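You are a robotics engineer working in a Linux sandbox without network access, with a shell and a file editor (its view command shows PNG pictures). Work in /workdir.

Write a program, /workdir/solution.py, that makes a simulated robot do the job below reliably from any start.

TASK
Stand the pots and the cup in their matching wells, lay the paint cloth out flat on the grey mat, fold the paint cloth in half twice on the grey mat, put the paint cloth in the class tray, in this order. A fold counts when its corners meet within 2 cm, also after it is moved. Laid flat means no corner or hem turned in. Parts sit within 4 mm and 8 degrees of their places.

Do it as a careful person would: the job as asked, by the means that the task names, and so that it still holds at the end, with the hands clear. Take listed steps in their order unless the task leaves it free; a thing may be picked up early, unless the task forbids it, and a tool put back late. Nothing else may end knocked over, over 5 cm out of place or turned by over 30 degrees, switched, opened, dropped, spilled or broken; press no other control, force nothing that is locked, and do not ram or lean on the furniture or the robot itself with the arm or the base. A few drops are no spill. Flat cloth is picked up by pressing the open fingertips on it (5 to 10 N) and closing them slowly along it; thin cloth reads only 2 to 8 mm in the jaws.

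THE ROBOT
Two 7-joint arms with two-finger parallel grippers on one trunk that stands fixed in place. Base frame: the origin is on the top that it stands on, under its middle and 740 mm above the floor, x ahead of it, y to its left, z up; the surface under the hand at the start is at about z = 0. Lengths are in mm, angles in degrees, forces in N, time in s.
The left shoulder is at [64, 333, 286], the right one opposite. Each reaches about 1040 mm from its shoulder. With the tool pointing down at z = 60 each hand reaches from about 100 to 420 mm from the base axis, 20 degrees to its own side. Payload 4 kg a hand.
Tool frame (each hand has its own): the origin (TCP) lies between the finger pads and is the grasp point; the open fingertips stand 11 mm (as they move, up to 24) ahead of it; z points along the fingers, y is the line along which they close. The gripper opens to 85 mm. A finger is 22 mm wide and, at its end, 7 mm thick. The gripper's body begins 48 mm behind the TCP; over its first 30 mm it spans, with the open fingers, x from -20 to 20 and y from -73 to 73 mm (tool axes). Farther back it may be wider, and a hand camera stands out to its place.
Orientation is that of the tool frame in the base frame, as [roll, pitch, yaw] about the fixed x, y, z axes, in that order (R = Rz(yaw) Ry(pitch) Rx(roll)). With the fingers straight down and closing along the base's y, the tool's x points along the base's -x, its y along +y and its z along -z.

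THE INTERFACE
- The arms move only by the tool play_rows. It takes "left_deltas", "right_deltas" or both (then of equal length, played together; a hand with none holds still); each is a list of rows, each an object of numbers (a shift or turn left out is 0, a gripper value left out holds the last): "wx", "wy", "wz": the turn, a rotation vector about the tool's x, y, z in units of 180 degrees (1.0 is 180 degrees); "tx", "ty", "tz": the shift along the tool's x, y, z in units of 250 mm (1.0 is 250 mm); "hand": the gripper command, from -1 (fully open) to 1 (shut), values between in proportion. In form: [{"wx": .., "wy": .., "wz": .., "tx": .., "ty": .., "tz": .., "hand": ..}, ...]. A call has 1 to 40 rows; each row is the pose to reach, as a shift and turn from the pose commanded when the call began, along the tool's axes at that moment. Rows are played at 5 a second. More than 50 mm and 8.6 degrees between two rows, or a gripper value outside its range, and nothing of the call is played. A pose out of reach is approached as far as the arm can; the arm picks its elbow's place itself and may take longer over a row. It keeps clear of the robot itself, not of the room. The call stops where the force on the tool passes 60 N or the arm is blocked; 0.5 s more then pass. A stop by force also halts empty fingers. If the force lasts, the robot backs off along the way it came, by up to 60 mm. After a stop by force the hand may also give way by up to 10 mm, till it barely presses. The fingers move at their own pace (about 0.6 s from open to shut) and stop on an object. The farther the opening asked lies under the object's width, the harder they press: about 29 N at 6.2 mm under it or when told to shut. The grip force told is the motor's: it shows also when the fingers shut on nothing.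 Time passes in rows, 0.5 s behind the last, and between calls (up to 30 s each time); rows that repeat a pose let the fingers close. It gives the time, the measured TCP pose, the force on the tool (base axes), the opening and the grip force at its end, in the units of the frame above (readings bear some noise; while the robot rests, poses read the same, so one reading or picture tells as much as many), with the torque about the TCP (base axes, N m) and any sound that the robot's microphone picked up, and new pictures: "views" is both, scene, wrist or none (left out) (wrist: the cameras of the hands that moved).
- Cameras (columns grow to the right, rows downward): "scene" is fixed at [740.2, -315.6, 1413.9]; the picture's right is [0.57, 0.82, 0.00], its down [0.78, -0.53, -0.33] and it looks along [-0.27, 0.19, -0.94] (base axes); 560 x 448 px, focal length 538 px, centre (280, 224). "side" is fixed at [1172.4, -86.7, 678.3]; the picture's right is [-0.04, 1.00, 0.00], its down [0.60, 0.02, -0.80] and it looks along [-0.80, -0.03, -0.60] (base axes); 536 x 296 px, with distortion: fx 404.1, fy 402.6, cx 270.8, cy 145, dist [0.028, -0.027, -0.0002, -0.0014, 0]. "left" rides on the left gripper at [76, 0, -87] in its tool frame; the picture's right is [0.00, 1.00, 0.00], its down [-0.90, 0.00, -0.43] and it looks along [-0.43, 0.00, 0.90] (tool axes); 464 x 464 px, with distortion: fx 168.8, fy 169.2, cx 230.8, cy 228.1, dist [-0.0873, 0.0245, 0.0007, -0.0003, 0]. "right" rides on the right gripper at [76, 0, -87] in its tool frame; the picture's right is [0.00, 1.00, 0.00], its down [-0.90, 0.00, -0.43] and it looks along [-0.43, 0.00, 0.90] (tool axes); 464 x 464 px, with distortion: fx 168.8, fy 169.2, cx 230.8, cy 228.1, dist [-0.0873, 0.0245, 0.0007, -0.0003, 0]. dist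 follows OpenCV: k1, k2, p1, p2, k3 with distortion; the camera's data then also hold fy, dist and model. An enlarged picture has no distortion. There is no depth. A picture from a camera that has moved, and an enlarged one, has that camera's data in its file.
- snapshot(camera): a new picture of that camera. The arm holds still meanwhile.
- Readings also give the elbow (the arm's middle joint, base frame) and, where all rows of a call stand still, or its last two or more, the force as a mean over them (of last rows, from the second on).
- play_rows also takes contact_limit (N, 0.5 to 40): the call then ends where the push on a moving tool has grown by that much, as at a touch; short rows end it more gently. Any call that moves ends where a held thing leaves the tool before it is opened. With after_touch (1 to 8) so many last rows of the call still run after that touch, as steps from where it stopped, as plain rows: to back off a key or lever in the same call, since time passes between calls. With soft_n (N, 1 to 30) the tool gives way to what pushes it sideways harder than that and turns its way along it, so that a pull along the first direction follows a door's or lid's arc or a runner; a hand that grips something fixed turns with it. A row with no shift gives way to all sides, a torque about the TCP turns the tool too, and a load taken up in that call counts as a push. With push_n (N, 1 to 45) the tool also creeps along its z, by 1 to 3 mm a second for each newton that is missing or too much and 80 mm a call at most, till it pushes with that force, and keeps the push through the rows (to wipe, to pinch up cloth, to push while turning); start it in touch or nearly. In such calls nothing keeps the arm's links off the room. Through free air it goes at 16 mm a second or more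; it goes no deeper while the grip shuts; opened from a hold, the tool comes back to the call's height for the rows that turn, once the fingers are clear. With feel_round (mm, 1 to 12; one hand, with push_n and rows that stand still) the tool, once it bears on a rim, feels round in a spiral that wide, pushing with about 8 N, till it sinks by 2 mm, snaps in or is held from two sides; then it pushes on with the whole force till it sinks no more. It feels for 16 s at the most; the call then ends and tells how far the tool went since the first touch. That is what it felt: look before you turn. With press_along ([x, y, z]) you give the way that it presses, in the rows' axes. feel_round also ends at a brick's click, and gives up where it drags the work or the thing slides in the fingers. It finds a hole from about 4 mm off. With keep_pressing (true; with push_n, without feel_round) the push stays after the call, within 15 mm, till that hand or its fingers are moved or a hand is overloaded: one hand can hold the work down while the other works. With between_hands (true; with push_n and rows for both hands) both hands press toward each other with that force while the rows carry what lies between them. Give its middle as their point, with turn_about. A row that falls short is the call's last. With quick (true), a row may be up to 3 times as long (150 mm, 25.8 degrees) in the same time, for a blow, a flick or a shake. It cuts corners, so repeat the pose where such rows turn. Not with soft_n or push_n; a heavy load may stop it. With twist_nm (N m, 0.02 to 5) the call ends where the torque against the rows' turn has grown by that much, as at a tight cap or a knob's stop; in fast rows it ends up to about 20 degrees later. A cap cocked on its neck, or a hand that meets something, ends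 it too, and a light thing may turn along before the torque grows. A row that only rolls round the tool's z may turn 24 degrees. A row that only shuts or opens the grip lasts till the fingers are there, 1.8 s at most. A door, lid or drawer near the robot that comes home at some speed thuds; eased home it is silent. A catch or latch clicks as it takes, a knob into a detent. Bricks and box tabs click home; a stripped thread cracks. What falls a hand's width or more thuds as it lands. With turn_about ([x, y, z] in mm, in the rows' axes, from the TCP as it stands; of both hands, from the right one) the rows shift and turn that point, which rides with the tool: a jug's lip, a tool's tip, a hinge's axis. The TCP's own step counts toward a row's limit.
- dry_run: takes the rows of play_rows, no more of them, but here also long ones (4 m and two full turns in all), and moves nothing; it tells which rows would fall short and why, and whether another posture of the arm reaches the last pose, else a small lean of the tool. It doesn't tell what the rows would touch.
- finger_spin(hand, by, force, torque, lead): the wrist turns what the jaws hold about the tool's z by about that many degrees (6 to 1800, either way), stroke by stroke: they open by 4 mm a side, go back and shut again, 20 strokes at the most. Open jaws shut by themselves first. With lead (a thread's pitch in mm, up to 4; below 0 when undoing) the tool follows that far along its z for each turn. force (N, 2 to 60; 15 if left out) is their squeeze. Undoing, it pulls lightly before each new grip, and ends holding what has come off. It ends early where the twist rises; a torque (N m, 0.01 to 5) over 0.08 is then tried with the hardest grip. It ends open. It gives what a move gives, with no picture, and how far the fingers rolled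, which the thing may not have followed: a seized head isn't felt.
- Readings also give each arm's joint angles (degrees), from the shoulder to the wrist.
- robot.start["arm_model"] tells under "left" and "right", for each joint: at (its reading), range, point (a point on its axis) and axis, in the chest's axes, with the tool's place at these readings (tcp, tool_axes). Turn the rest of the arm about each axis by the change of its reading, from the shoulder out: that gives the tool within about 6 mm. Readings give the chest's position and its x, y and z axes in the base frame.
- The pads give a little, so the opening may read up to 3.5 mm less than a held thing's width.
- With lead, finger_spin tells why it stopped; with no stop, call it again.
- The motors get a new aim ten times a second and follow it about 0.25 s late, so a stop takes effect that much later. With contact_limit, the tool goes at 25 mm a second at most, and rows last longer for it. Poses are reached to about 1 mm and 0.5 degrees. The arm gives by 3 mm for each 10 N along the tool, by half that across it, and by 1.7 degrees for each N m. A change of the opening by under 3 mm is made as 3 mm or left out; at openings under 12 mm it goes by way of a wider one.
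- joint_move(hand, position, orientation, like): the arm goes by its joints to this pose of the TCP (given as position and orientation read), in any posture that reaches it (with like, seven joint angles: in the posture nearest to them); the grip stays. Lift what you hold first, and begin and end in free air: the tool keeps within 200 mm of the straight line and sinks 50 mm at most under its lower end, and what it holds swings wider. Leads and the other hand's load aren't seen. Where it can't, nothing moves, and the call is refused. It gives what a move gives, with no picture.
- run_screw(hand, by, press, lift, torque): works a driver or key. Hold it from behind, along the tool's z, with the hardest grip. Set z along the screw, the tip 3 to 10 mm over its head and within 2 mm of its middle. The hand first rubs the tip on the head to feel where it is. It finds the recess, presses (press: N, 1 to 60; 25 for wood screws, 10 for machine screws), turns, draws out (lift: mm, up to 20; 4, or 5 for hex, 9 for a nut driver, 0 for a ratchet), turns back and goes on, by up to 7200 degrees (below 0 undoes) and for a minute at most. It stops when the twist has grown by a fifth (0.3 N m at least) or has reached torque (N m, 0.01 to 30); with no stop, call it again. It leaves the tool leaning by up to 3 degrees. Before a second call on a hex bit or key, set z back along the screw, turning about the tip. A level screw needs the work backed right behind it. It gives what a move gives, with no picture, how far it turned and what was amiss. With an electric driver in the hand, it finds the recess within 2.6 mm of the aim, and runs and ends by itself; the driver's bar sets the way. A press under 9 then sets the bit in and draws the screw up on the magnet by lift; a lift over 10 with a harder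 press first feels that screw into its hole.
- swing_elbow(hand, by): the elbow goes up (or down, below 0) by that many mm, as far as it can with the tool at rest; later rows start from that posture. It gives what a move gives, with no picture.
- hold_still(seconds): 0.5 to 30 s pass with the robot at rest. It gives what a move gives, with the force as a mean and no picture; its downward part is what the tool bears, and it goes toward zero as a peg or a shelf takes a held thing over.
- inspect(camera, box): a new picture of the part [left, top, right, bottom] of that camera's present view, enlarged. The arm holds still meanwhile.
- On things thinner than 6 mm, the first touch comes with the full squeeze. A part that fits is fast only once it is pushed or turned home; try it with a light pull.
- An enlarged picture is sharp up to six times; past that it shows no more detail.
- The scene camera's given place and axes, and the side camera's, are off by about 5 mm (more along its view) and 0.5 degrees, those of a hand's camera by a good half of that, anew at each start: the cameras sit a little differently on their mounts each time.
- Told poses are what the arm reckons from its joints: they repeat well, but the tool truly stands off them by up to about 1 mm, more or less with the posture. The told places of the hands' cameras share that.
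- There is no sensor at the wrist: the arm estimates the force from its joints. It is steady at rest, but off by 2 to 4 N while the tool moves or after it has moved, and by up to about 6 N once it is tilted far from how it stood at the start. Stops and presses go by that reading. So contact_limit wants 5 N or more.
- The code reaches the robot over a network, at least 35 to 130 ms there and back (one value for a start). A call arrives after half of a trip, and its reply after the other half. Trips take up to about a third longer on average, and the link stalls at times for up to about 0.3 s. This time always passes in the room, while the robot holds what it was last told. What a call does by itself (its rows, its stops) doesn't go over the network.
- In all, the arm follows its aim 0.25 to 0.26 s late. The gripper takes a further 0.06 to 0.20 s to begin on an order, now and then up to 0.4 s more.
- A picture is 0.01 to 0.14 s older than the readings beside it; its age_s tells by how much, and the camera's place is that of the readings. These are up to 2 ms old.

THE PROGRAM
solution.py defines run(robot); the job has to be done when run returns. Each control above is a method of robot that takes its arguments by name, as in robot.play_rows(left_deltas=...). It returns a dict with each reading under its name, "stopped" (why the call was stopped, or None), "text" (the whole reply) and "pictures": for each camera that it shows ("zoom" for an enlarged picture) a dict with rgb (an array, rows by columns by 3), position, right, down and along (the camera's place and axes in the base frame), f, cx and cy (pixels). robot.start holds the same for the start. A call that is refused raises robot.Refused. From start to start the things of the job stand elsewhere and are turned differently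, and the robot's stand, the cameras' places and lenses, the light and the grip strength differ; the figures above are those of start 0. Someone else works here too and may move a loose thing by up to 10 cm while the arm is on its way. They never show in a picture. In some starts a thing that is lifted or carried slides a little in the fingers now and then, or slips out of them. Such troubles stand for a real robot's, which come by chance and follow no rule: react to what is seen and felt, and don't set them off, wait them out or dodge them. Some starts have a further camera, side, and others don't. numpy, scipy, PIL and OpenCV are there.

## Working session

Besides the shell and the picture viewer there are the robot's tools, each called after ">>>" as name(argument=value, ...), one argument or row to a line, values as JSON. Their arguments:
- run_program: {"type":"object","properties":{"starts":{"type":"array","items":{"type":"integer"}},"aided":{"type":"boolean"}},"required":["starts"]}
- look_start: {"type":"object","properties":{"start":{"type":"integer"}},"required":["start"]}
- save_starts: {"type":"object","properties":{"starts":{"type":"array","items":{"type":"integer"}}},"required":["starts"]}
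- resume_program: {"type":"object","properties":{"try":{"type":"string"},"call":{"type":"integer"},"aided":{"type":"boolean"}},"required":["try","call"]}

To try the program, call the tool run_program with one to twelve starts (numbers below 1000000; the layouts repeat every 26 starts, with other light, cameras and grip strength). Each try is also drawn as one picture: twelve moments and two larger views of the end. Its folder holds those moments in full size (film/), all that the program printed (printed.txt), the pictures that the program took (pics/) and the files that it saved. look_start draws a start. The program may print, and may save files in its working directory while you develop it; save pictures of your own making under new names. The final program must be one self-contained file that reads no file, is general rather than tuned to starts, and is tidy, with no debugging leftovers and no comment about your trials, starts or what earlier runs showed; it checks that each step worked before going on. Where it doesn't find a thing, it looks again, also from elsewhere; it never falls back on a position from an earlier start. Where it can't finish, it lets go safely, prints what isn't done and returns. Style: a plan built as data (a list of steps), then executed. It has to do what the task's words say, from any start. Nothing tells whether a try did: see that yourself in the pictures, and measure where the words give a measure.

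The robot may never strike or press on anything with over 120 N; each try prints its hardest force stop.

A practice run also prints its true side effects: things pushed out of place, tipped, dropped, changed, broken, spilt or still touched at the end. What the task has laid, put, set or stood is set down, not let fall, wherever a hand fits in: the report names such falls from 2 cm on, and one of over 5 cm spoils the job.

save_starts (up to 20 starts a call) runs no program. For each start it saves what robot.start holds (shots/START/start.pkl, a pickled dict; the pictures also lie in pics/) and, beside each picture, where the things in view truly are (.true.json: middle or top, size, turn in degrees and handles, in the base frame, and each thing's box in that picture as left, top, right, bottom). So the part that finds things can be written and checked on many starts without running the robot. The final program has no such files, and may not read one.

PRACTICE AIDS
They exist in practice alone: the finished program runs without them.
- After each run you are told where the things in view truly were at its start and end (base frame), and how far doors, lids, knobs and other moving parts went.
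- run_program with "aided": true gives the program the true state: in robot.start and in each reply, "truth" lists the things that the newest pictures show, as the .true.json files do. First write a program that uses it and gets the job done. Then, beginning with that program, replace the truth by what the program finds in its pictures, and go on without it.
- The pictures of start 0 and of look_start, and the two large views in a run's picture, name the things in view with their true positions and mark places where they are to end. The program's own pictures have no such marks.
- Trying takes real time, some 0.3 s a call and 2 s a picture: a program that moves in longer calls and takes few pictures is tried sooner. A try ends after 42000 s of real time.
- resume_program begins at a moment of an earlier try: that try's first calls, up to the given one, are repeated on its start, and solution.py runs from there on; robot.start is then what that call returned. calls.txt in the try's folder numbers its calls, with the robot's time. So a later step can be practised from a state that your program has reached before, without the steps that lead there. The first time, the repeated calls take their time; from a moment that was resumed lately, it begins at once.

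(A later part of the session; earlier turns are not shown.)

```bash
cd /workdir && cat src/f_sight.py src/g_hands.py
```

```text
LONG, SHORT = 391.0, 272.0
STRIPES = (26.0, 41.5)


def spots(firsts, seconds):
    return np.array(list(itertools.product(firsts, seconds)), float)


class Corner(collections.namedtuple("Corner", "xy course side score tip")):
    """A corner of the cloth. Its long hem runs along course; its short hem goes off to the left (side 1) or right."""

    def place(self, on_long, on_short):
        return self.xy + on_long * along(self.course) + on_short * along(self.course + 90 * self.side)

    @property
    def sure(self):
        return self.score - 0.3 * (1 - self.tip)


class ClothSight:
    """What one picture shows of the cloth, on a level raster."""

    STRIPE_RUN = np.arange(4, 80, 8)
    LOOKS_OF_CORNER = (("plain", spots((4, 11, 18), STRIPE_RUN[2:])),
                       ("red", spots(STRIPES, STRIPE_RUN)),
                       ("plain", spots((33.7, 50), STRIPE_RUN)),
                       ("bare", spots((-4, -9), np.arange(-4, 80, 8))),
                       ("bare", spots(np.arange(-4, 54, 8), (-4, -9))))
    TIP = np.array([(6.0, 6.0), (5.0, 10.0), (10.0, 5.0)])

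    def __init__(self, view, centre, radius=330.0, height=1.0):
        self.grid = grid = Grid.around(centre, radius, 1.5)
        points = grid.points(height)
        self.seen = view.sample(view.clear, points) > 0.99
        r, g, b = np.log(view.sample(cv2.GaussianBlur(view.rgb, (0, 0), 0.5), points) + 6.0).transpose(2, 0, 1)
        tones = np.stack([r - g, b - g, g])
        printed = self.seen & (tones[0] > 0.52) & (np.abs(tones[1] + 0.16) < 0.16)
        from_print = ndimage.distance_transform_edt(~printed) * grid.step
        beside = self.seen & (from_print > 3) & (from_print < 9) & (np.abs(tones[0]) < 0.14) & (tones[1] < -0.02)
        beige = np.median(tones[:, beside], axis=1) if beside.sum() > 60 else (0.02, -0.12, np.percentile(g, 97))
        red, blue, light = tones - np.reshape(beige, (3, 1, 1))
        hue = np.maximum.reduce([blue / 0.18, (blue + 0.057 * red) / -0.24, red / -0.15, red / 0.16 * (from_print > 5)])
        dark = ramp(light + 1.08 * np.maximum(red, 0) * (from_print <= 5), 0.0, -0.45)
        bare = ramp(0.65 * hue + 0.35 * dark, 0.3, 0.7)
        self.picture = view.sample(view.rgb, points)  #D
        self.maps = {"cloth": (1 - bare) * self.seen, "bare": bare * self.seen}
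        self.maps["red"] = self.maps["cloth"] * ramp(red, 0.15, 0.5)
        self.maps["plain"] = self.maps["cloth"] - self.maps["red"]

    def values(self, kind, xy):
        cells = np.moveaxis(self.grid.cell(xy), -1, 0)
        return ndimage.map_coordinates(self.maps[kind], cells, order=1)

    def patch(self):
        """The raster cells of the one patch of cloth that bears the most print."""
        solid = ndimage.binary_opening(self.maps["cloth"] > 0.5, iterations=3)
        labels, count = ndimage.label(solid)
        weights = ndimage.sum(self.maps["red"] * ndimage.binary_dilation(self.maps["plain"] > 0.8, iterations=3) + 0.02,
                              labels, np.arange(1, count + 1))
        if count == 0 or weights.max() < 80:
            return np.zeros_like(solid)
        return ndimage.binary_fill_holes(labels == 1 + np.argmax(weights))

    @property
    def centre(self):
        return self.grid.place(np.argwhere(self.patch).mean(axis=0)) if self.patch.any() else None

    @property
    def cut_off(self):
        """Whether the patch reaches to where the picture ends."""
        return bool((self.patch & ~ndimage.binary_erosion(self.seen, iterations=6)).any())

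    def likeness(self, xy, course, side):
        """How well each part of a corner's pattern matches, for arrays of places and courses."""
        turn = np.radians(course)[..., None, None]
        ahead = np.concatenate([np.cos(turn), np.sin(turn)], -1)
        aside = side * np.concatenate([-np.sin(turn), np.cos(turn)], -1)
        return np.array([self.values(kind, xy[..., None, :] + at[:, :1] * ahead + at[:, 1:] * aside).mean(axis=-1)
                         for kind, at in self.LOOKS_OF_CORNER + (("plain", self.TIP),)])

    def corner_near(self, xy, course, side):
        def misfit(trial):
            parts = self.likeness(trial[:2], trial[2], side)
            edges = self.values("cloth", [Corner(trial[:2], trial[2], side, 0, 0).place(*at) for at in hems])
            return -parts[:5].sum() - 0.3 * parts[5] + 0.5 * np.abs(edges - 0.5).mean()

        hems = np.vstack([spots([0], range(24, 70, 9)), spots(range(24, 58, 6), [0])])
        first = np.array([*xy, course])
        best = optimize.minimize(misfit, first, method="Nelder-Mead", options={
            "initial_simplex": first + np.vstack([np.zeros(3), 3 * np.eye(3)]), "xatol": 0.2, "fatol": 0.003}).x
        parts = self.likeness(best[:2], best[2], side)
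        return Corner(best[:2], wrap(best[2]), side, float(parts[:5].prod() ** 0.5), float(parts[5]))

    def corners(self):
        """The corners that lie open with nothing around them, the clearest first."""
        share = self.grid.ring_mean(self.patch.astype(np.float32), 30)
        outside = ndimage.distance_transform_edt(~self.patch) * self.grid.step
        places = self.grid.place(2 * np.argwhere(((share > 0.1) & (share < 0.36) & (outside < 16))[::2, ::2]))
        courses = np.arange(0.0, 360.0, 6.0)
        found = []
        for side in (1, -1):
            scores = self.likeness(places[:, None], courses[None], side)[:5].prod(axis=0)
            while scores.size and scores.max() > 0.15:
                place, course = np.unravel_index(np.argmax(scores), scores.shape)
                found.append(self.corner_near(places[place], courses[course], side))
                scores[np.linalg.norm(places - places[place], axis=1) < 35] = 0
        return sorted((corner for corner in found if corner.sure > 0.55), key=lambda corner: -corner.sure)

    def hems(self):
        """Pairs of open corners with a whole hem between them, and that hem's length."""
        for first, second in itertools.combinations(self.corners, 2):
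            line = second.xy - first.xy
            for length, turn in ((LONG, 0), (SHORT, 90)):
                askew = max(abs(wrap(first.course + turn * first.side - heading(line))),
                            abs(wrap(second.course + turn * second.side - heading(-line))))
                if first.side != second.side and -45 < norm(line) - length < 12 and askew < 25:
                    yield first, second, length

    def flat_corners(self):
        """The four corners, in turn and beginning with a long hem, if the whole cloth lies flat; else None."""
        whole = [corner for corner in self.corners if corner.score > 0.6 and corner.tip > 0.6]
        for first in whole:
            wanted = [first.place(*at) for at in ((0, 0), (LONG, 0), (LONG, SHORT), (0, SHORT))]
            quad = np.array([min((corner.xy for corner in whole), key=lambda xy: norm(xy - p)) for p in wanted])
            sides = np.linalg.norm(quad - np.roll(quad, -1, axis=0), axis=1)
            log("   sides", (sides - [LONG, SHORT] * 2).round(1))  #D
            if np.abs(sides - [LONG, SHORT] * 2).max() < 9:
                rim = quad + 14 * np.array([unit(quad.mean(axis=0) - xy) for xy in quad])
                cover = [self.values("cloth", np.linspace(a, b, 60)) for a, b in zip(rim, np.roll(rim, -1, axis=0))]
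                if ndimage.uniform_filter1d(np.concatenate(cover), 6).min() > 0.5:
                    return quad
        return None

    def outline(self):
        """The corners, in turn, of the four straight lines that fit the patch's rim."""
        rims, _ = cv2.findContours(self.patch.astype(np.uint8), cv2.RETR_EXTERNAL, cv2.CHAIN_APPROX_NONE)
        rim = self.grid.place(max(rims, key=len)[:, 0, ::-1]).astype(np.float32)
        quad = cv2.boxPoints(cv2.minAreaRect(rim)).astype(float)
        for reach in (25, 8):
            lines = []
            for a, b in zip(quad, np.roll(quad, -1, axis=0)):
                way = unit(b - a)
                on, off = (rim - a) @ way, (rim - a) @ (-way[1], way[0])
                near = rim[(np.abs(off) < reach) & (on > 12) & (on < norm(b - a) - 12)]
                fit = cv2.fitLine(near, cv2.DIST_HUBER, 0, 0.01, 0.01).ravel() if len(near) > 20 else (*way, *a)
                lines.append(cross((fit[2], fit[3], 1), (fit[2] + fit[0], fit[3] + fit[1], 1)))
            meets = np.array([cross(lines[k - 1], lines[k]) for k in range(4)], float)
            quad = meets[:, :2] / meets[:, 2:]
        return quad + [unit(xy - quad.mean(axis=0)) for xy in quad]


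Mat = collections.namedtuple("Mat", "centre far edge")
MAT_SIZE = np.array([500.0, 540.0])


def find_mat(view):
    """The grey mat's middle, the x of its far side and that of the table's edge beyond it (or None)."""
    grid = Grid((0, -500), (950, 700), 3.0)
    seen = view.sample(view.clear, grid.points())
    red, blue, light = (view.sample(tone, grid.points()) for tone in view.tones)
    grey = ramp(blue, -0.08, -0.02) * ramp(np.abs(red + 0.04), 0.16, 0.10) * ramp(np.abs(light + 0.1), 0.6, 0.4)
    wood = ramp(red, 0.10, 0.16) * ramp(blue, -0.15, -0.25)
    size = (MAT_SIZE / grid.step).round().astype(int)
    score = cv2.blur(((grey - wood) * seen).astype(np.float32), tuple(size[::-1]), borderType=cv2.BORDER_CONSTANT)
    centre, share = grid.peak(score)
    if share < 0.3:
        return None
    far = centre[0] + MAT_SIZE[0] / 2
    beside = (np.abs(grid.y - centre[1]) < 220) & (seen > 0.99)
    profile = (blue * beside).sum(axis=1) / np.maximum(beside.sum(axis=1), 1)
    rise = np.convolve(profile, [0.25] * 4 + [0] + [-0.25] * 4, "same")
    rise *= (np.abs(grid.x[:, 0] - far - 95) < 80) & (ndimage.minimum_filter1d(beside.sum(axis=1), 11) > 40)
    return Mat(centre, far, grid.x[np.argmax(rise), 0] if rise.max() > 0.06 else None)


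TIP = tip_ahead(0)
Pinch = collections.namedtuple("Pinch", "xy across gap press", defaults=(50.0, 2.3))
Move = collections.namedtuple("Move", "cost pinches paths note", defaults=(None,))
Plan = collections.namedtuple("Plan", "cost poses ways move")


class Mishap(Exception):
    """Something that went wrong with the cloth and is put right by starting afresh."""


class NoWay(Mishap):
    """A move that the arms can't make."""


def tip_pose(point, yaw, lean):
    pose = Pose((0, 0, 0), yaw, lean)
    return pose.but(p=point - TIP * pose.axes[:, 2])


def tip_of(pose):
    return pose.p + TIP * pose.axes[:, 2]


def pressed(pose, gap, depth):
    """The pose with the fingertips, at this opening, that much lower than the shut ones were."""
    return pose.shifted((TIP - tip_ahead(gap)) * pose.axes[:, 2] - depth * UP)


def easy(hand, pose):
    """Whether the arm reaches the pose with room to move on in any direction."""
    joints, spare = posture(hand, pose)
    return spare > 9 and joints[3] > 34


def eased(hand, point, yaw, apart=(0.0, 0.0)):
    """The pose with the fingertips at a point that leans as little as the arm's joints allow, or None.

    An upright upper arm lets the elbow wander, so that is worth some more lean."""
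    outward, found = unit(point[:2] - SHOULDER[hand][:2]), None
    for lean in sorted(range(-72, 49, 6), key=abs):
        pose = tip_pose(point, yaw, apart + lean * outward)
        if found and abs(lean) > norm(found.lean - apart) + 20:
            break
        if easy(hand, pose):
            if posture(hand, pose)[0][1] > 5:
                return pose
            found = found or pose
    return found


def raised(hand, pose, height=110.0):
    """The pose with the fingertips lifted to at least this height."""
    tip = tip_of(pose)
    return pose if tip[2] > height else eased(hand, at(tip, height), pose.yaw, pose.lean) or pose.but(z=height + TIP)


def pinch_pose(hand, pinch, yaw, apart):
    """The pose in which both fingertips bear on the cloth alike, or None."""
    least = apart @ along(yaw)
    for tilt in sorted(range(-48, 49, 6), key=lambda tilt: abs(tilt - least)):
        point = at(pinch.xy, 11 * abs(math.sin(math.radians(tilt))))
        pose = wound(hand, tip_pose(point, yaw, tilt * along(yaw)))
        if easy(hand, pose) and clearance(pose, pinch.gap, ROBOT_POSTS) > 10:
            return pose
    return None


def leans_apart(points):
    """How each of two hands that work close together leans away from the other."""
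    if len(points) < 2:
        return {hand: np.zeros(2) for hand in points}
    between = (points["left"][:2] - points["right"][:2])
    lean = unit(between) * np.clip((230 - norm(between)) / 6, 0, 20)
    return {"left": lean, "right": -lean}


def follow(starts, paths):
    """Each hand's poses along its path of (fingertip point, turn since the start), or None."""
    ways = {hand: [] for hand in paths}
    for stage in zip(*paths.values()):
        aparts = leans_apart({hand: point for hand, (point, _) in zip(paths, stage)})
        for hand, (point, turn) in zip(paths, stage):
            ways[hand].append(eased(hand, point, starts[hand].yaw + turn, aparts[hand]))
            if ways[hand][-1] is None:
                return None
    return ways


def drape(end, way, hang, lowest=4.0):
    """Fingertip points that lay hanging cloth down behind the hand. They begin flatly, to sweep its tail back."""
    heights = np.linspace(hang - 35, lowest, 4)
    backs = 1.05 * (heights - lowest)
    return [at(end - way * back, z) for back, z in [(backs[0] + 125, hang + 20), *zip(backs, heights)]]


def camera_over(hand, place, height):
    """A pose in which the hand's camera looks down on a place."""
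    outward = unit(place - SHOULDER[hand][:2])
    tries = itertools.product((0, -10, 10, -20, 20, -30, -40), (180, 130, 230, 90, 270), (0, 70, -70, 140, -140, -220))
    for lean, turn, beyond in sorted(tries, key=lambda t: 3 * abs(t[0]) + 0.2 * abs(t[1] - 180) + abs(t[2])):
        pose = Pose((0, 0, 0), heading(outward) + turn, lean * outward)
        pose = pose.but(p=at(place + beyond * outward, height) - pose.axes @ CAMERA_ON_TOOL)
        if easy(hand, pose) and posture(hand, pose)[0][1] > 0:
            return pose
    raise Trouble("no hand can look at the cloth")


class ClothHands:
    """Pinches cloth with one hand or both, carries it and lets it go."""

    def __init__(self, rig):
        self.rig = rig
        self.held = set()

    def tip(self, hand):
        return tip_of(self.rig.pose(hand))

    def approach(self, goals):
        """Ways through the air to these poses; a hand that is neither sent nor holding goes out of the way."""
        ways = {}
        for hand in set(HANDS) - self.held:
            here, goal = self.rig.pose(hand), goals.get(hand, PARK[hand])
            if hand in goals or norm(here.p - goal.p) > 30:
                lifted = raised(hand, here)
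                ways[hand] = [lifted] + swing(hand, lifted, raised(hand, goal)) + [goal]
        count = max(map(len, ways.values()), default=0)
        return {hand: way[:-1] + way[-1:] * (count + 1 - len(way)) for hand, way in ways.items()}

    def go(self, ways, **options):
        """Moves along the ways; a stop, or cloth that has left the fingers, is a mishap."""
        stopped = ways and self.rig.move(ways, **options)
        lost = {hand for hand in self.held if self.rig.gap(hand) < 0.35}
        self.held -= lost
        if lost or stopped:
            raise Mishap(f"the cloth left the {lost.pop()} hand" if lost else stopped)

    def look(self, hand, place, radius):
        pose = camera_over(hand, place, 60 + 1.55 * radius)
        self.go(self.approach({hand: pose}), gap=FULL_GAP, rest=1, views="wrist")
        view = self.rig.zoom(hand, place, radius)
        if not self.held:
            for arm in HANDS:
                self.rig.reset_elbow(arm, self.rig.pose(arm), 45)
        return view

    def plan(self, moves):
        """The easiest of these moves that the robot can play."""
        plans = []
        for move in sorted(moves, key=lambda move: move.cost):
            if len(plans) >= 6 and move.cost > sorted(plan.cost for plan in plans)[2]:
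                break
            places = {hand: move.pinches[hand].xy if hand in move.pinches else self.tip(hand) for hand in move.paths}
            for sides in itertools.product((-90, 90), repeat=len(move.pinches)):
                poses = {hand: pinch_pose(hand, pinch, pinch.across + side, leans_apart(places)[hand])
                         for (hand, pinch), side in zip(move.pinches.items(), sides)}
                starts = {hand: poses.get(hand, self.rig.pose(hand)) for hand in move.paths}
                ways = None if None in poses.values() else follow(starts, move.paths)
                if ways:
                    strain = self.strain({hand: [starts[hand]] + ways[hand] for hand in ways})
                    plans.append(Plan(move.cost + strain, poses, ways, move))
        for plan in sorted(plans, key=lambda plan: plan.cost)[:8]:
            log("  plan", len(plans), round(plan.cost), round(plan.move.cost), plan.move.note, {h: (round(p.yaw), p.lean.round().tolist()) for h, p in plan.poses.items()})  #D
            if plan.cost < 1000 and self.playable(plan):
                return plan
        raise NoWay("the hands found no way to take the cloth")

    def playable(self, plan):
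        before = self.approach({hand: pose.shifted(45 * UP) for hand, pose in plan.poses.items()})
        counts = [max(map(len, part.values()), default=0) for part in (before, plan.ways)]
        whole = {}
        for hand in {*before, *plan.ways}:
            way = before.get(hand, [self.rig.pose(hand)] * counts[0]) or [self.rig.pose(hand)]
            way = way + [plan.poses.get(hand, way[-1])]
            whole[hand] = way + plan.ways.get(hand, way[-1:] * counts[1])
        count = min(map(len, whole.values()))
        return self.rig.reachable({hand: way[-count:] for hand, way in whole.items()})

    def strain(self, ways):
        """What speaks against these ways: leans, far turns of the wrists, and hands or arms in each other's way."""
        cost = 0.0
        for hand, way in ways.items():
            cost += norm(way[0].lean) + np.mean([norm(pose.lean) for pose in way]) + norm(way[-1].lean)
            cost += 0.05 * abs(way[0].yaw - self.rig.pose(hand).yaw)
            cost += 0.3 * max(max(-pose.p[1] * np.sign(SHOULDER[hand][1]) + 0.3 * pose.p[2] for pose in way) - 300, 0)
            cost += 0.3 * max(max(abs(pose.yaw - azimuth(hand, pose) - 180) for pose in way) - 120, 0)
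        if len(ways) == 2:
            pairs = list(zip(ways["left"], ways["right"]))
            cost += 0.5 * max(max(right.p[1] - left.p[1] + 40 for left, right in pairs), 0)
            room = min(room_between(*pair) for pair in pairs)
            cost += max(50 - room, 0) + 1000 * (room < 8)
        return cost

    def pinch(self, plan):
        """Presses the open fingertips on the cloth and closes them along it."""
        rig, pinches = self.rig, plan.move.pinches
        wide = max(pinch.gap for pinch in pinches.values())
        self.go(self.approach({hand: pose.shifted(45 * UP) for hand, pose in plan.poses.items()}), gap=wide)
        self.go({hand: pressed(pose, wide, -10) for hand, pose in plan.poses.items()}, speed=120, gap=wide)
        tracks = {}
        for hand, pose in plan.poses.items():
            press = pinches[hand].press
            steps = [(wide, -5), (wide, -1), (wide, press)] + [(gap, press) for gap in np.linspace(wide, 13, 7)]
            tracks[hand] = [(pressed(pose, gap, depth), gap) for gap, depth in steps + [(0, press), (0, press - 1)]]
        self.held |= set(tracks)
        stopped = rig.play(tracks, pressing=True)
        log("PINCH", wide, {h: (rig.gap(h), round(rig.now[h + "_ft_force"][2])) for h in tracks})  #D
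        if stopped:
            raise Mishap(stopped)
        self.go({})

    def carry(self, plan, first, last=None, **options):
        self.go({hand: way[first:last] for hand, way in plan.ways.items()}, **options)

    def stretch(self, limit):
        """Moves the hands apart till the cloth between them is taut; returns their distance."""
        between = self.tip("left") - self.tip("right")
        step = unit(between) * max(limit - norm(between), 2) / 2
        self.rig.move({hand: self.rig.pose(hand).shifted(sign * step) for hand, sign in zip(HANDS, (1, -1))},
                      speed=25, contact_limit=6)
        self.go({})
        return norm(self.tip("left") - self.tip("right"))

    def release(self, hands, forward=(0.0, 0.0), wide=45):
        """Opens the fingers and tips the pleat over to the front."""
        self.held -= set(hands)
        steps = [(0, 0, 20), (0, 1, wide), (0, 2, wide), (8, 8, wide), (14, 25, wide), (14, 60, wide)]
        self.rig.play({hand: [(self.rig.pose(hand).shifted(at(np.multiply(forward, away), up)), gap)
                              for away, up, gap in steps] for hand in hands})

    def slide(self, places, shift):
        """Presses the shut fingertips on the cloth at these places and draws it along the table."""
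        yaws = {hand: self.rig.pose(hand) for hand in places}
        paths = {hand: [(at(xy + share * shift, 0), 0) for share in (0, 0.5, 1)] for hand, xy in places.items()}
        ways = follow(yaws, paths)
        if not ways:
            raise Mishap("the hands found no way to draw the cloth")
        ways = {hand: [pose.shifted((np.abs(pose.axes[2, :2]) @ (11, 7) - 1.8) * UP) for pose in way]
                for hand, way in ways.items()}
        self.go(self.approach({hand: way[0].shifted(12 * UP) for hand, way in ways.items()}), gap=0)
        self.go({hand: way[0] for hand, way in ways.items()}, speed=25, pressing=True)
        self.go({hand: way[1:] for hand, way in ways.items()}, speed=70, rest=1, pressing=True)
        self.go({hand: [way[-1].shifted(up * UP) for up in (10, 50)] for hand, way in ways.items()})


def room_between(left, right):
    """The least room between the two hands."""
    balls = hand_balls(50)
    centres = [pose.p + balls[:, :3] @ pose.axes.T for pose in (left, right)]
    return float((np.linalg.norm(centres[0][:, None] - centres[1], axis=2) - balls[:, 3:] - balls[:, 3]).min())
```

```bash
cd /workdir && cat src/g_work.py src/x_dev.py src/e12.py
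```

```text
HEM_INSET, RIDGE_INSET, PLEAT = 15.0, 44.0, 22.0
OUTWARD = {"left": np.array([0.0, 1.0]), "right": np.array([0.0, -1.0])}
AHEAD = np.array([1.0, 0.0])
Span = collections.namedtuple("Span", "bias length hang")
SPANS = {"diagonal": Span(22.0, 392.0, 205.0), "long": Span(0.0, LONG - 2 * HEM_INSET, SHORT - RIDGE_INSET - PLEAT),
         "short": Span(90.0, SHORT - 2 * HEM_INSET, LONG - RIDGE_INSET - PLEAT)}
KITE_HANG = 425.0


def corner_pinch(corner, hem="long"):
    """A pinch at a corner that makes a pleat along one of its hems and keeps off its very tip."""
    if hem == "long":
        return Pinch(corner.place(HEM_INSET, RIDGE_INSET), corner.course + 90)
    return Pinch(corner.place(RIDGE_INSET, HEM_INSET), corner.course)


class ClothWork:
    """Lays the cloth flat, folds it twice and puts it in the tray."""

    def __init__(self, rig, pots):
        self.rig, self.pots, self.hands = rig, pots, ClothHands(rig)
        self.mat = None
        self.place = None
        self.grips = {}

    def find_mat(self):
        rough = find_mat(self.rig.view("scene"))
        centre = rough.centre if rough else np.array([400.0, 100.0])
        for hand, shift in (("right", (140, -40)), ("right", (200, -150)), ("left", (140, 40))):
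            pose = camera_over(hand, centre + shift, 400)
            self.hands.go(self.hands.approach({hand: pose}), gap=FULL_GAP, rest=1, views="wrist")
            self.mat = find_mat(self.rig.view(hand))
            log("MAT", self.mat)  #D
            if self.mat and self.mat.edge:
                return
        raise Trouble("the grey mat and the table's edge weren't found")

    @property
    def middle(self):
        """The y on the mat at which both hands work best."""
        return float(np.clip(0, self.mat.centre[1] - 45, self.mat.centre[1] + 45))

    def sight(self, hand, place, radius, height=1.0):
        sight = ClothSight(self.hands.look(hand, place, radius), place, radius + 40, height)
        report(self, sight, hand)  #D
        return sight

    def find_cloth(self):
        """A sight of the whole cloth: where it was left, or else anywhere on the table."""
        places = [self.place, self.mat.centre, (280, -330), (480, -330), (300, 330), (230, 0)]
        for place in (np.array(place, float) for place in places if place is not None):
            sight = self.sight("right" if place[1] < 300 else "left", place, 290)
            if sight.centre is not None and (sight.cut_off or norm(sight.centre - place) > 120):
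                sight = self.sight("right" if sight.centre[1] < 300 else "left", sight.centre, 290)
            if sight.centre is not None:
                self.place = sight.centre
                return sight
        raise Trouble("the cloth wasn't found")

    def take(self, plan, corners):
        """Pinches as planned and notes how each corner sits in its hand."""
        self.hands.pinch(plan)
        for hand, corner in corners.items():
            self.grips[hand] = corner._replace(course=corner.course - plan.poses[hand].yaw)

    def in_hand(self, hand):
        """The corner that a hand holds, as it is turned now."""
        grip = self.grips[hand]
        return grip._replace(xy=self.hands.tip(hand)[:2], course=grip.course + self.rig.pose(hand).yaw)

    def trail_moves(self, hand, corner, pinches, start, slant=0.0):
        """Moves that lift the cloth by one corner and trail it over the mat toward the hand's own side."""
        side = OUTWARD[hand][1]
        for veer, aside, pull, lap in itertools.product((0, 25), (0, 50), (0, 110, 220, 330), (-360, 0, 360)):
            way = along(side * (90 - veer))
            end = np.array([440 + 1.5 * veer, self.middle + side * (130 + aside)])
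            turn = wrap(heading(-way) + slant - corner.side * 30 - corner.course) + lap
            trail = drape(end, way, KITE_HANG, 120)
            over = start[:2] + pull * unit(trail[0][:2] - start[:2])
            path = [(at(start, start[2] + 40), 0), (at(start[:2] + (over - start[:2]) / 3, max(start[2] + 40, 220)), 0),
                    (at(over, KITE_HANG + 45), turn / 3), (trail[0] + 25 * UP, turn)]
            if abs(turn) < 270:
                cost = 0.2 * veer + 0.2 * aside + 0.03 * pull + 0.08 * abs(turn)
                yield Move(cost, pinches, {hand: path + [(point, turn) for point in trail]}, (corner, way))

    def trail(self, plan):
        self.hands.carry(plan, 0, 1, speed=100)
        self.hands.carry(plan, 1, 5, rest=3)
        self.hands.carry(plan, 5, speed=150)
        (hand,) = plan.ways
        self.place = self.hands.tip(hand)[:2] - 140 * plan.move.note[1]

    def hang_by_corner(self, sight):
        """Takes an open corner, so that the one across from it comes to lie open. Without one, shakes one out."""
        corners = sight.corners[:3]
        moves = [move._replace(cost=move.cost + 200 * (1 - corner.sure) + extra)
                 for corner in corners for hem, extra in (("long", 0), ("short", 40)) for hand in HANDS
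                 for pinch in [corner_pinch(corner, hem)]
                 for move in self.trail_moves(hand, corner, {hand: pinch}, at(pinch.xy, 0))]
        try:
            plan = self.hands.plan(moves)
        except NoWay:
            self.shake_out(sight)
            raise Mishap("no corner of the cloth lay open")
        self.take(plan, {hand: plan.move.note[0] for hand in plan.poses})
        self.trail(plan)

    def shake_out(self, sight):
        """Trails the cloth over the mat by whatever sticks out farthest."""
        inside = sight.grid.place(np.argwhere(ndimage.binary_erosion(sight.patch, iterations=18)))
        inside = inside if len(inside) else sight.centre[None]
        moves = []
        for turn, across, hand in itertools.product(range(0, 360, 60), (0, 90), HANDS):
            xy = inside[np.argmax(inside @ along(turn))]
            corner = Corner(xy, turn + 180.0, 0, 0.0, 0.0)
            moves += [move._replace(cost=move.cost + 300 - norm(xy - sight.centre))
                      for move in self.trail_moves(hand, corner, {hand: Pinch(xy, turn + across)}, at(xy, 0))]
        plan = self.hands.plan(moves)
        self.take(plan, {hand: plan.move.note[0] for hand in plan.poses})
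        self.trail(plan)

    def take_diagonal(self):
        """With the free hand, takes the corner that trails."""
        (holder,) = self.hands.held
        hand = other(holder)
        for slant in (40, -40, None):
            held = self.hands.tip(holder)[:2]
            tail = held + 2 * (self.place - held)
            sight = self.sight(hand, tail - 30 * unit(tail - held), 170)
            reach = np.linalg.norm(sight.grid.place(np.argwhere(sight.patch)) - held, axis=1).max(initial=0)
            for corner in sight.corners:
                if norm(corner.xy - held) > max(reach - 45, 170):
                    return self.spread({hand: corner}, "diagonal")
            if slant is not None:
                moves = self.trail_moves(holder, self.in_hand(holder), {}, self.hands.tip(holder), slant)
                self.trail(self.hands.plan(moves))
        raise Mishap("no corner came to lie open")

    def take_peak(self):
        """One hand lets go of the diagonal and takes the corner at the other end of the kept corner's long hem."""
        holder = max(HANDS, key=lambda hand: along(self.in_hand(hand).course) @ AHEAD)
        hand, held = other(holder), self.in_hand(holder)
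        self.hands.release([hand])
        sight = self.sight(hand, np.array([held.xy[0] + 130, self.middle + OUTWARD[hand][1] * 40]), 230)
        corners = [corner for corner in sight.corners if corner.xy[0] > held.xy[0] + 90]
        if not corners:
            raise Mishap("no third corner came to lie open")
        corner = max(corners, key=lambda corner: corner.sure + 0.15 * (corner.side != held.side))
        line = heading(held.xy - corner.xy)
        is_long = abs(wrap(corner.course - line)) < abs(wrap(corner.course + 90 * corner.side - line))
        self.spread({hand: corner}, "long" if is_long else "short")

    def spread(self, corners, kind):
        """Pinches these corners, holds the cloth taut between both hands and lays it down."""
        span = SPANS[kind]
        pinches = {hand: corner_pinch(corner, "short" if kind == "short" else "long") for hand, corner in corners.items()}
        grips = {hand: corners.get(hand) or self.in_hand(hand) for hand in HANDS}
        starts = {hand: at(pinches[hand].xy, 0) if hand in pinches else self.hands.tip(hand) for hand in HANDS}
        courses = {hand: heading(-OUTWARD[hand]) - grips[hand].side * span.bias for hand in HANDS}
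        if kind == "diagonal":
            way, end, lowest = -AHEAD, np.array([self.mat.centre[0] - 60, self.middle]), 8
        else:
            bodies = [along(courses[hand] + 90 * grips[hand].side * (kind == "long")) @ AHEAD for hand in HANDS]
            way, end, lowest = AHEAD, np.array([self.mat.edge + (V["over"] if max(bodies) < 0 else 40), self.middle]), 12
        points = drape(end, way, span.hang, lowest)
        near = min(norm(starts["left"] - starts["right"]) - 10, span.length - 25)
        moves = []
        for laps in itertools.product((0, -360, 360), repeat=2):
            turns = {hand: wrap(courses[hand] - grips[hand].course) + lap for hand, lap in zip(HANDS, laps)}
            paths = {}
            for hand, start in starts.items():
                high = points[0] + at(OUTWARD[hand] * near / 2, 70)
                paths[hand] = [(at(start, max(start[2], 35)), 0), (at((start + high) / 2, high[2] - 60), turns[hand] / 2),
                               (high, turns[hand])]
                paths[hand] += [(point + at(OUTWARD[hand] * span.length / 2, 0), turns[hand]) for point in points]
            if max(map(abs, turns.values())) < 200:
                moves.append(Move(0.2 * sum(map(abs, turns.values())), pinches, paths, kind))
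        plan = self.hands.plan(moves)
        self.take(plan, corners)
        self.hands.carry(plan, 0, 1, speed=100)
        self.hands.carry(plan, 1, 3, speed=170, rest=1)
        length = self.hands.stretch(span.length + 35) - 8
        log("SPAN", kind, round(length + 8)); peek(self, "hang")  #D
        ways = follow({hand: self.rig.pose(hand) for hand in HANDS},
                      {hand: [(point + at(OUTWARD[hand] * length / 2, 0), 0) for point in points] for hand in HANDS})
        if not ways:
            raise Mishap("the hands found no way to lay the cloth down")
        self.hands.go({hand: way[:1] for hand, way in ways.items()}, speed=120, rest=2)
        self.hands.go({hand: way[1:] for hand, way in ways.items()}, speed=130)
        self.place = end - way * span.hang / 2
        if kind != "diagonal":
            self.draw_back(end, length, span)

    def draw_back(self, end, width, span):
        """Lets the held hem fall over the table's edge, where it hangs itself smooth, and draws the cloth back."""
        peek(self, "edge")  #D
        self.hands.release(HANDS, AHEAD, 60)
        peek(self, "over")  #D
        depth, tail = span.hang + RIDGE_INSET + PLEAT, end[0] - span.hang + 8
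        shift = self.mat.far - 28 - depth - tail
        places = {hand: np.array([tail + 35, end[1]]) + OUTWARD[hand] * (width / 2 - 45) for hand in HANDS}
        self.hands.slide(places, shift * AHEAD)
        self.place = np.array([tail + shift + depth / 2, end[1]])

    def let_go(self):
        """Sets down whatever the hands still hold."""
        held = [hand for hand in HANDS if hand in self.hands.held and self.rig.gap(hand) > 0.35]
        if held:
            tips = {hand: self.hands.tip(hand) for hand in held}
            middle = np.mean(list(tips.values()), axis=0)
            goal = np.clip(middle[:2], (330, self.middle - 130), (self.mat.far - 130, self.middle + 130))
            stages = [at(goal, middle[2]), at(goal + unit(goal - self.place) * min(middle[2], 110), 15)]
            ways = follow({hand: self.rig.pose(hand) for hand in held},
                          {hand: [(stage + at(tip - middle, 0), 0) for stage in stages] for hand, tip in tips.items()})
            self.rig.move(ways or {hand: self.rig.pose(hand).but(z=60) for hand in held}, speed=150)
        low = [hand for hand in HANDS if hand in held or self.hands.tip(hand)[2] < 60]
        self.hands.held.clear()
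        if low:
            self.hands.release(low)

    def lay_flat(self):
        """Works the cloth till it is seen to lie flat on the mat; returns its corners."""
        for _ in range(V["rounds"]):
            sight = self.find_cloth()
            quad = sight.flat_corners()
            if quad is not None and (np.abs(quad - self.mat.centre) < MAT_SIZE / 2).all():
                return quad
            try:
                if not self.take_hem(sight):
                    self.hang_by_corner(sight)
                    self.take_diagonal()
                    self.take_peak()
            except Mishap as mishap:
                log("MISHAP", mishap)  #D
                self.let_go()
        raise Trouble("the cloth wouldn't lie flat")

    def take_hem(self, sight):
        """Spreads the cloth by a hem that lies open from end to end, if there is one."""
        hems = [hem for hem in sight.hems() if min(hem[0].sure, hem[1].sure) > 0.65]
        for first, second, length in sorted(hems, key=lambda hem: 0.1 * (hem[2] == SHORT) - hem[0].sure - hem[1].sure
                                            - (hem[0].xy + hem[1].xy)[0] / 4000):
            ends = sorted((first, second), key=lambda corner: -corner.xy[1])
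            try:
                self.spread(dict(zip(HANDS, ends)), "long" if length == LONG else "short")
                return True
            except NoWay:
                continue
        return False

    def fold(self, ends, insets, across, width, goals, gap, press):
        """Pinches the cloth at both ends of a line, lifts it so that it hangs doubled, and lays it down.

        A goal is the way in which it is laid and the middle of where it comes to lie."""
        line = unit(ends[1] - ends[0])
        pinches = [Pinch(ends[0] + insets[0] * line, across, gap, press), Pinch(ends[1] - insets[1] * line, across, gap, press)]
        middle, hang = (ends[0] + ends[1]) / 2, width / 2 - PLEAT
        moves = []
        for (cost, course, centre), order, facing in itertools.product(goals, (HANDS, HANDS[::-1]), (0, 180)):
            turn, way = wrap(course + facing - across), along(course)
            points = drape(centre + way * (width / 4 - PLEAT), way, hang)
            paths = {}
            for hand, pinch in zip(order, pinches):
                offset = pinch.xy - middle
                turned = [at(norm(offset) * along(heading(offset) + share * turn), 0) for share in (0.5, 1)]
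                paths[hand] = [(at(pinch.xy, 30), 0), (at(pinch.xy, hang + 25), 0),
                               (at((middle + points[0][:2]) / 2, hang + 25) + turned[0], turn / 2)]
                paths[hand] += [(point + turned[1], turn) for point in points]
            if abs(turn) < 120:
                moves.append(Move(cost + 0.2 * abs(turn), dict(zip(order, pinches)), paths, (way, centre)))
        plan = self.hands.plan(moves)
        self.hands.pinch(plan)
        self.hands.carry(plan, 0, 1, speed=80)
        self.hands.carry(plan, 1, 4, speed=130, rest=3)
        peek(self, "foldhang")  #D
        self.hands.carry(plan, 4, speed=100)
        peek(self, "foldlaid")  #D
        self.place = plan.move.note[1]
        return plan

    def fold_once(self, quad):
        x = min(self.mat.far - 165, 470)
        goals = [(0.1 * abs(aside), course, np.array([x, self.middle + aside])) for course in (90, -90) for aside in (0, -50)]
        plan = self.fold([(quad[0] + quad[1]) / 2, (quad[2] + quad[3]) / 2], (14, 14),
                         heading(quad[1] + quad[2] - quad[0] - quad[3]), LONG, goals, V["gap1"], V["press1"])
        self.hands.release(HANDS, plan.move.note[0])
        sight = self.sight("right", self.place, 200, 2)
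        quad = sight.outline()
        quad = min((np.roll(quad, k, axis=0) for k in range(4)), key=lambda q: -(q[0] + q[1]) @ plan.move.note[0])
        sides = np.linalg.norm(quad - np.roll(quad, -1, axis=0), axis=1)
        log("FOLD1 sides", sides.round(1))  #D
        return quad

    def fold_twice(self, quad):
        y = quad[:, 1].mean()
        goals = [(0, 180, np.array([x, y])) for x in (420, 460)]
        plan = self.fold([(quad[0] + quad[1]) / 2, (quad[2] + quad[3]) / 2], V["insets2"],
                         heading(quad[1] + quad[2] - quad[0] - quad[3]), SHORT, goals, V["gap2"], V["press2"])
        return plan
import time
T0 = time.time()
def log(*a):
    with open('log.txt', 'a') as f: print(*a, file=f)
def thing(r, name):
    return [t for t in (r.get('truth') or []) if t['name'].startswith(name)]
def true_xy(g, v):
    t = thing(g.now, v.paint + ' ')
    return t[0]['centre'] if t else ''
def trace(g, hands, tag=''):
    L = g.now; g.n = getattr(g, 'n', 0) + 1
    log(f"     .{tag} t={L['t']} R{time.time()-T0:.0f}", *[f"{h[0]}:{L[h+'_position']} F{[round(v) for v in L[h+'_ft_force']]} g{L[h+'_finger_gap']} q{[round(v) for v in L[h+'_joint angles']]}".replace(', ',',') for h in hands], ' '.join(L.get('pictures') or {}))
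    for l in L['text'].split('\n'):
        if not l.startswith(('t:', 'left_', 'right_', 'chest', 'left joints', 'right joints')): log('       !', l[:220])
def truth(g, r=None, quiet=False):
    t = thing(r or g.now, 'paint cloth')
    if not t:
        t = thing(g.call('snapshot', camera='scene'), 'paint cloth')
    if t:
        t = t[0]; g.open = t.get('lies_open')
        if not quiet: log('  TRUE cloth', {k: v for k, v in t.items() if k not in ('name', 'box', 'corners')})
        return np.array(t['own_corners']), np.array(t['centre'])
V = dict(over=12, rounds=4, gap1=52, press1=2.3, gap2=50, press2=3.5, insets2=(16, 14))
def short_truth(g, r=None):
    t = thing(r or g.now, 'paint cloth')
    if t: g.C = np.array(t[0]['own_corners']); g.open = t[0].get('lies_open')
    return (str(np.array(t[0]['own_corners']).round().astype(int).tolist()).replace(' ', ''), t[0].get('lies_open')) if t else None
def overtime():
    if time.time() - T0 > V.get('cap', 3000): raise Trouble('time')
def peek(W, tag):
    if V.get('peek', True):
        r = W.rig.call('snapshot', camera='scene'); log('PEEK', tag, r.get('t'), short_truth(W.rig, r))
    overtime()
def report(W, sight, hand):
    g = W.rig; g.k = getattr(g, 'k', 0) + 1; T = short_truth(g); C = g.C[:, :2] if T else np.zeros((4, 2))
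    log('SIGHT', g.k, hand, g.now['t'], T, [(int(np.argmin(np.linalg.norm(C - k.xy, axis=1))), round(float(np.min(np.linalg.norm(C - k.xy, axis=1)))), k.side, round(k.score, 2), round(k.tip, 1)) for k in sight.corners])
    G = sight.grid; im = np.ascontiguousarray(sight.picture.astype(np.uint8)); px = lambda p: tuple(int(round(x)) for x in G.cell(p)[::-1])
    for k in sight.corners:
        cv2.line(im, px(k.place(-5, -5)), px(k.place(55, -5)), (0, 255, 0), 1); cv2.line(im, px(k.place(-5, -5)), px(k.place(-5, 80)), (0, 255, 0), 1)
    for k, p in enumerate(C): cv2.circle(im, px(p), 4, [(0, 255, 0), (0, 255, 255), (0, 0, 255), (255, 0, 255)][k], 1)
    cv2.imwrite('sight%02d.png' % g.k, im[::-1, ::-1, ::-1])
    overtime()
import os, re
def run(robot):
    g = Rig(robot); log(os.getcwd())
    S = int(re.search(r'start(\d+)', os.getcwd())[1])
    V.update(over=(12, 30)[S % 2], gap2=(50, 44)[S // 2 % 2], press2=(3.2, 4.5)[S % 2], gap1=(52, 46)[S // 4 % 2])
    log('V', V, thing(robot.start, 'grey mat')[0]['top'])
    try:
        P = PotWork(g); P.find_wells(); W = ClothWork(g, P)
        W.find_mat(); W.place = P.cloth[:, :2].mean(0)
        quad = W.lay_flat(); C = g.C[:, :2]
        log('FLAT', g.now['t'], g.open, np.round([norm(C[i] - C[(i + 1) % 4]) for i in range(4)]))
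        quad = W.fold_once(quad); C = g.C[:, :2]
        log('MISMATCH1', round(norm(C[0] - C[1])), round(norm(C[2] - C[3])))
        plan = W.fold_twice(quad)
        W.hands.release(HANDS, wide=44)
        sight = W.sight('right', W.place, 140, 3); C = g.C[:, :2]
        log('MISMATCH2', round(max(norm(p - q) for p in C for q in C)), sight.outline().round())
    except Exception as e:
        import traceback; log(traceback.format_exc())
```

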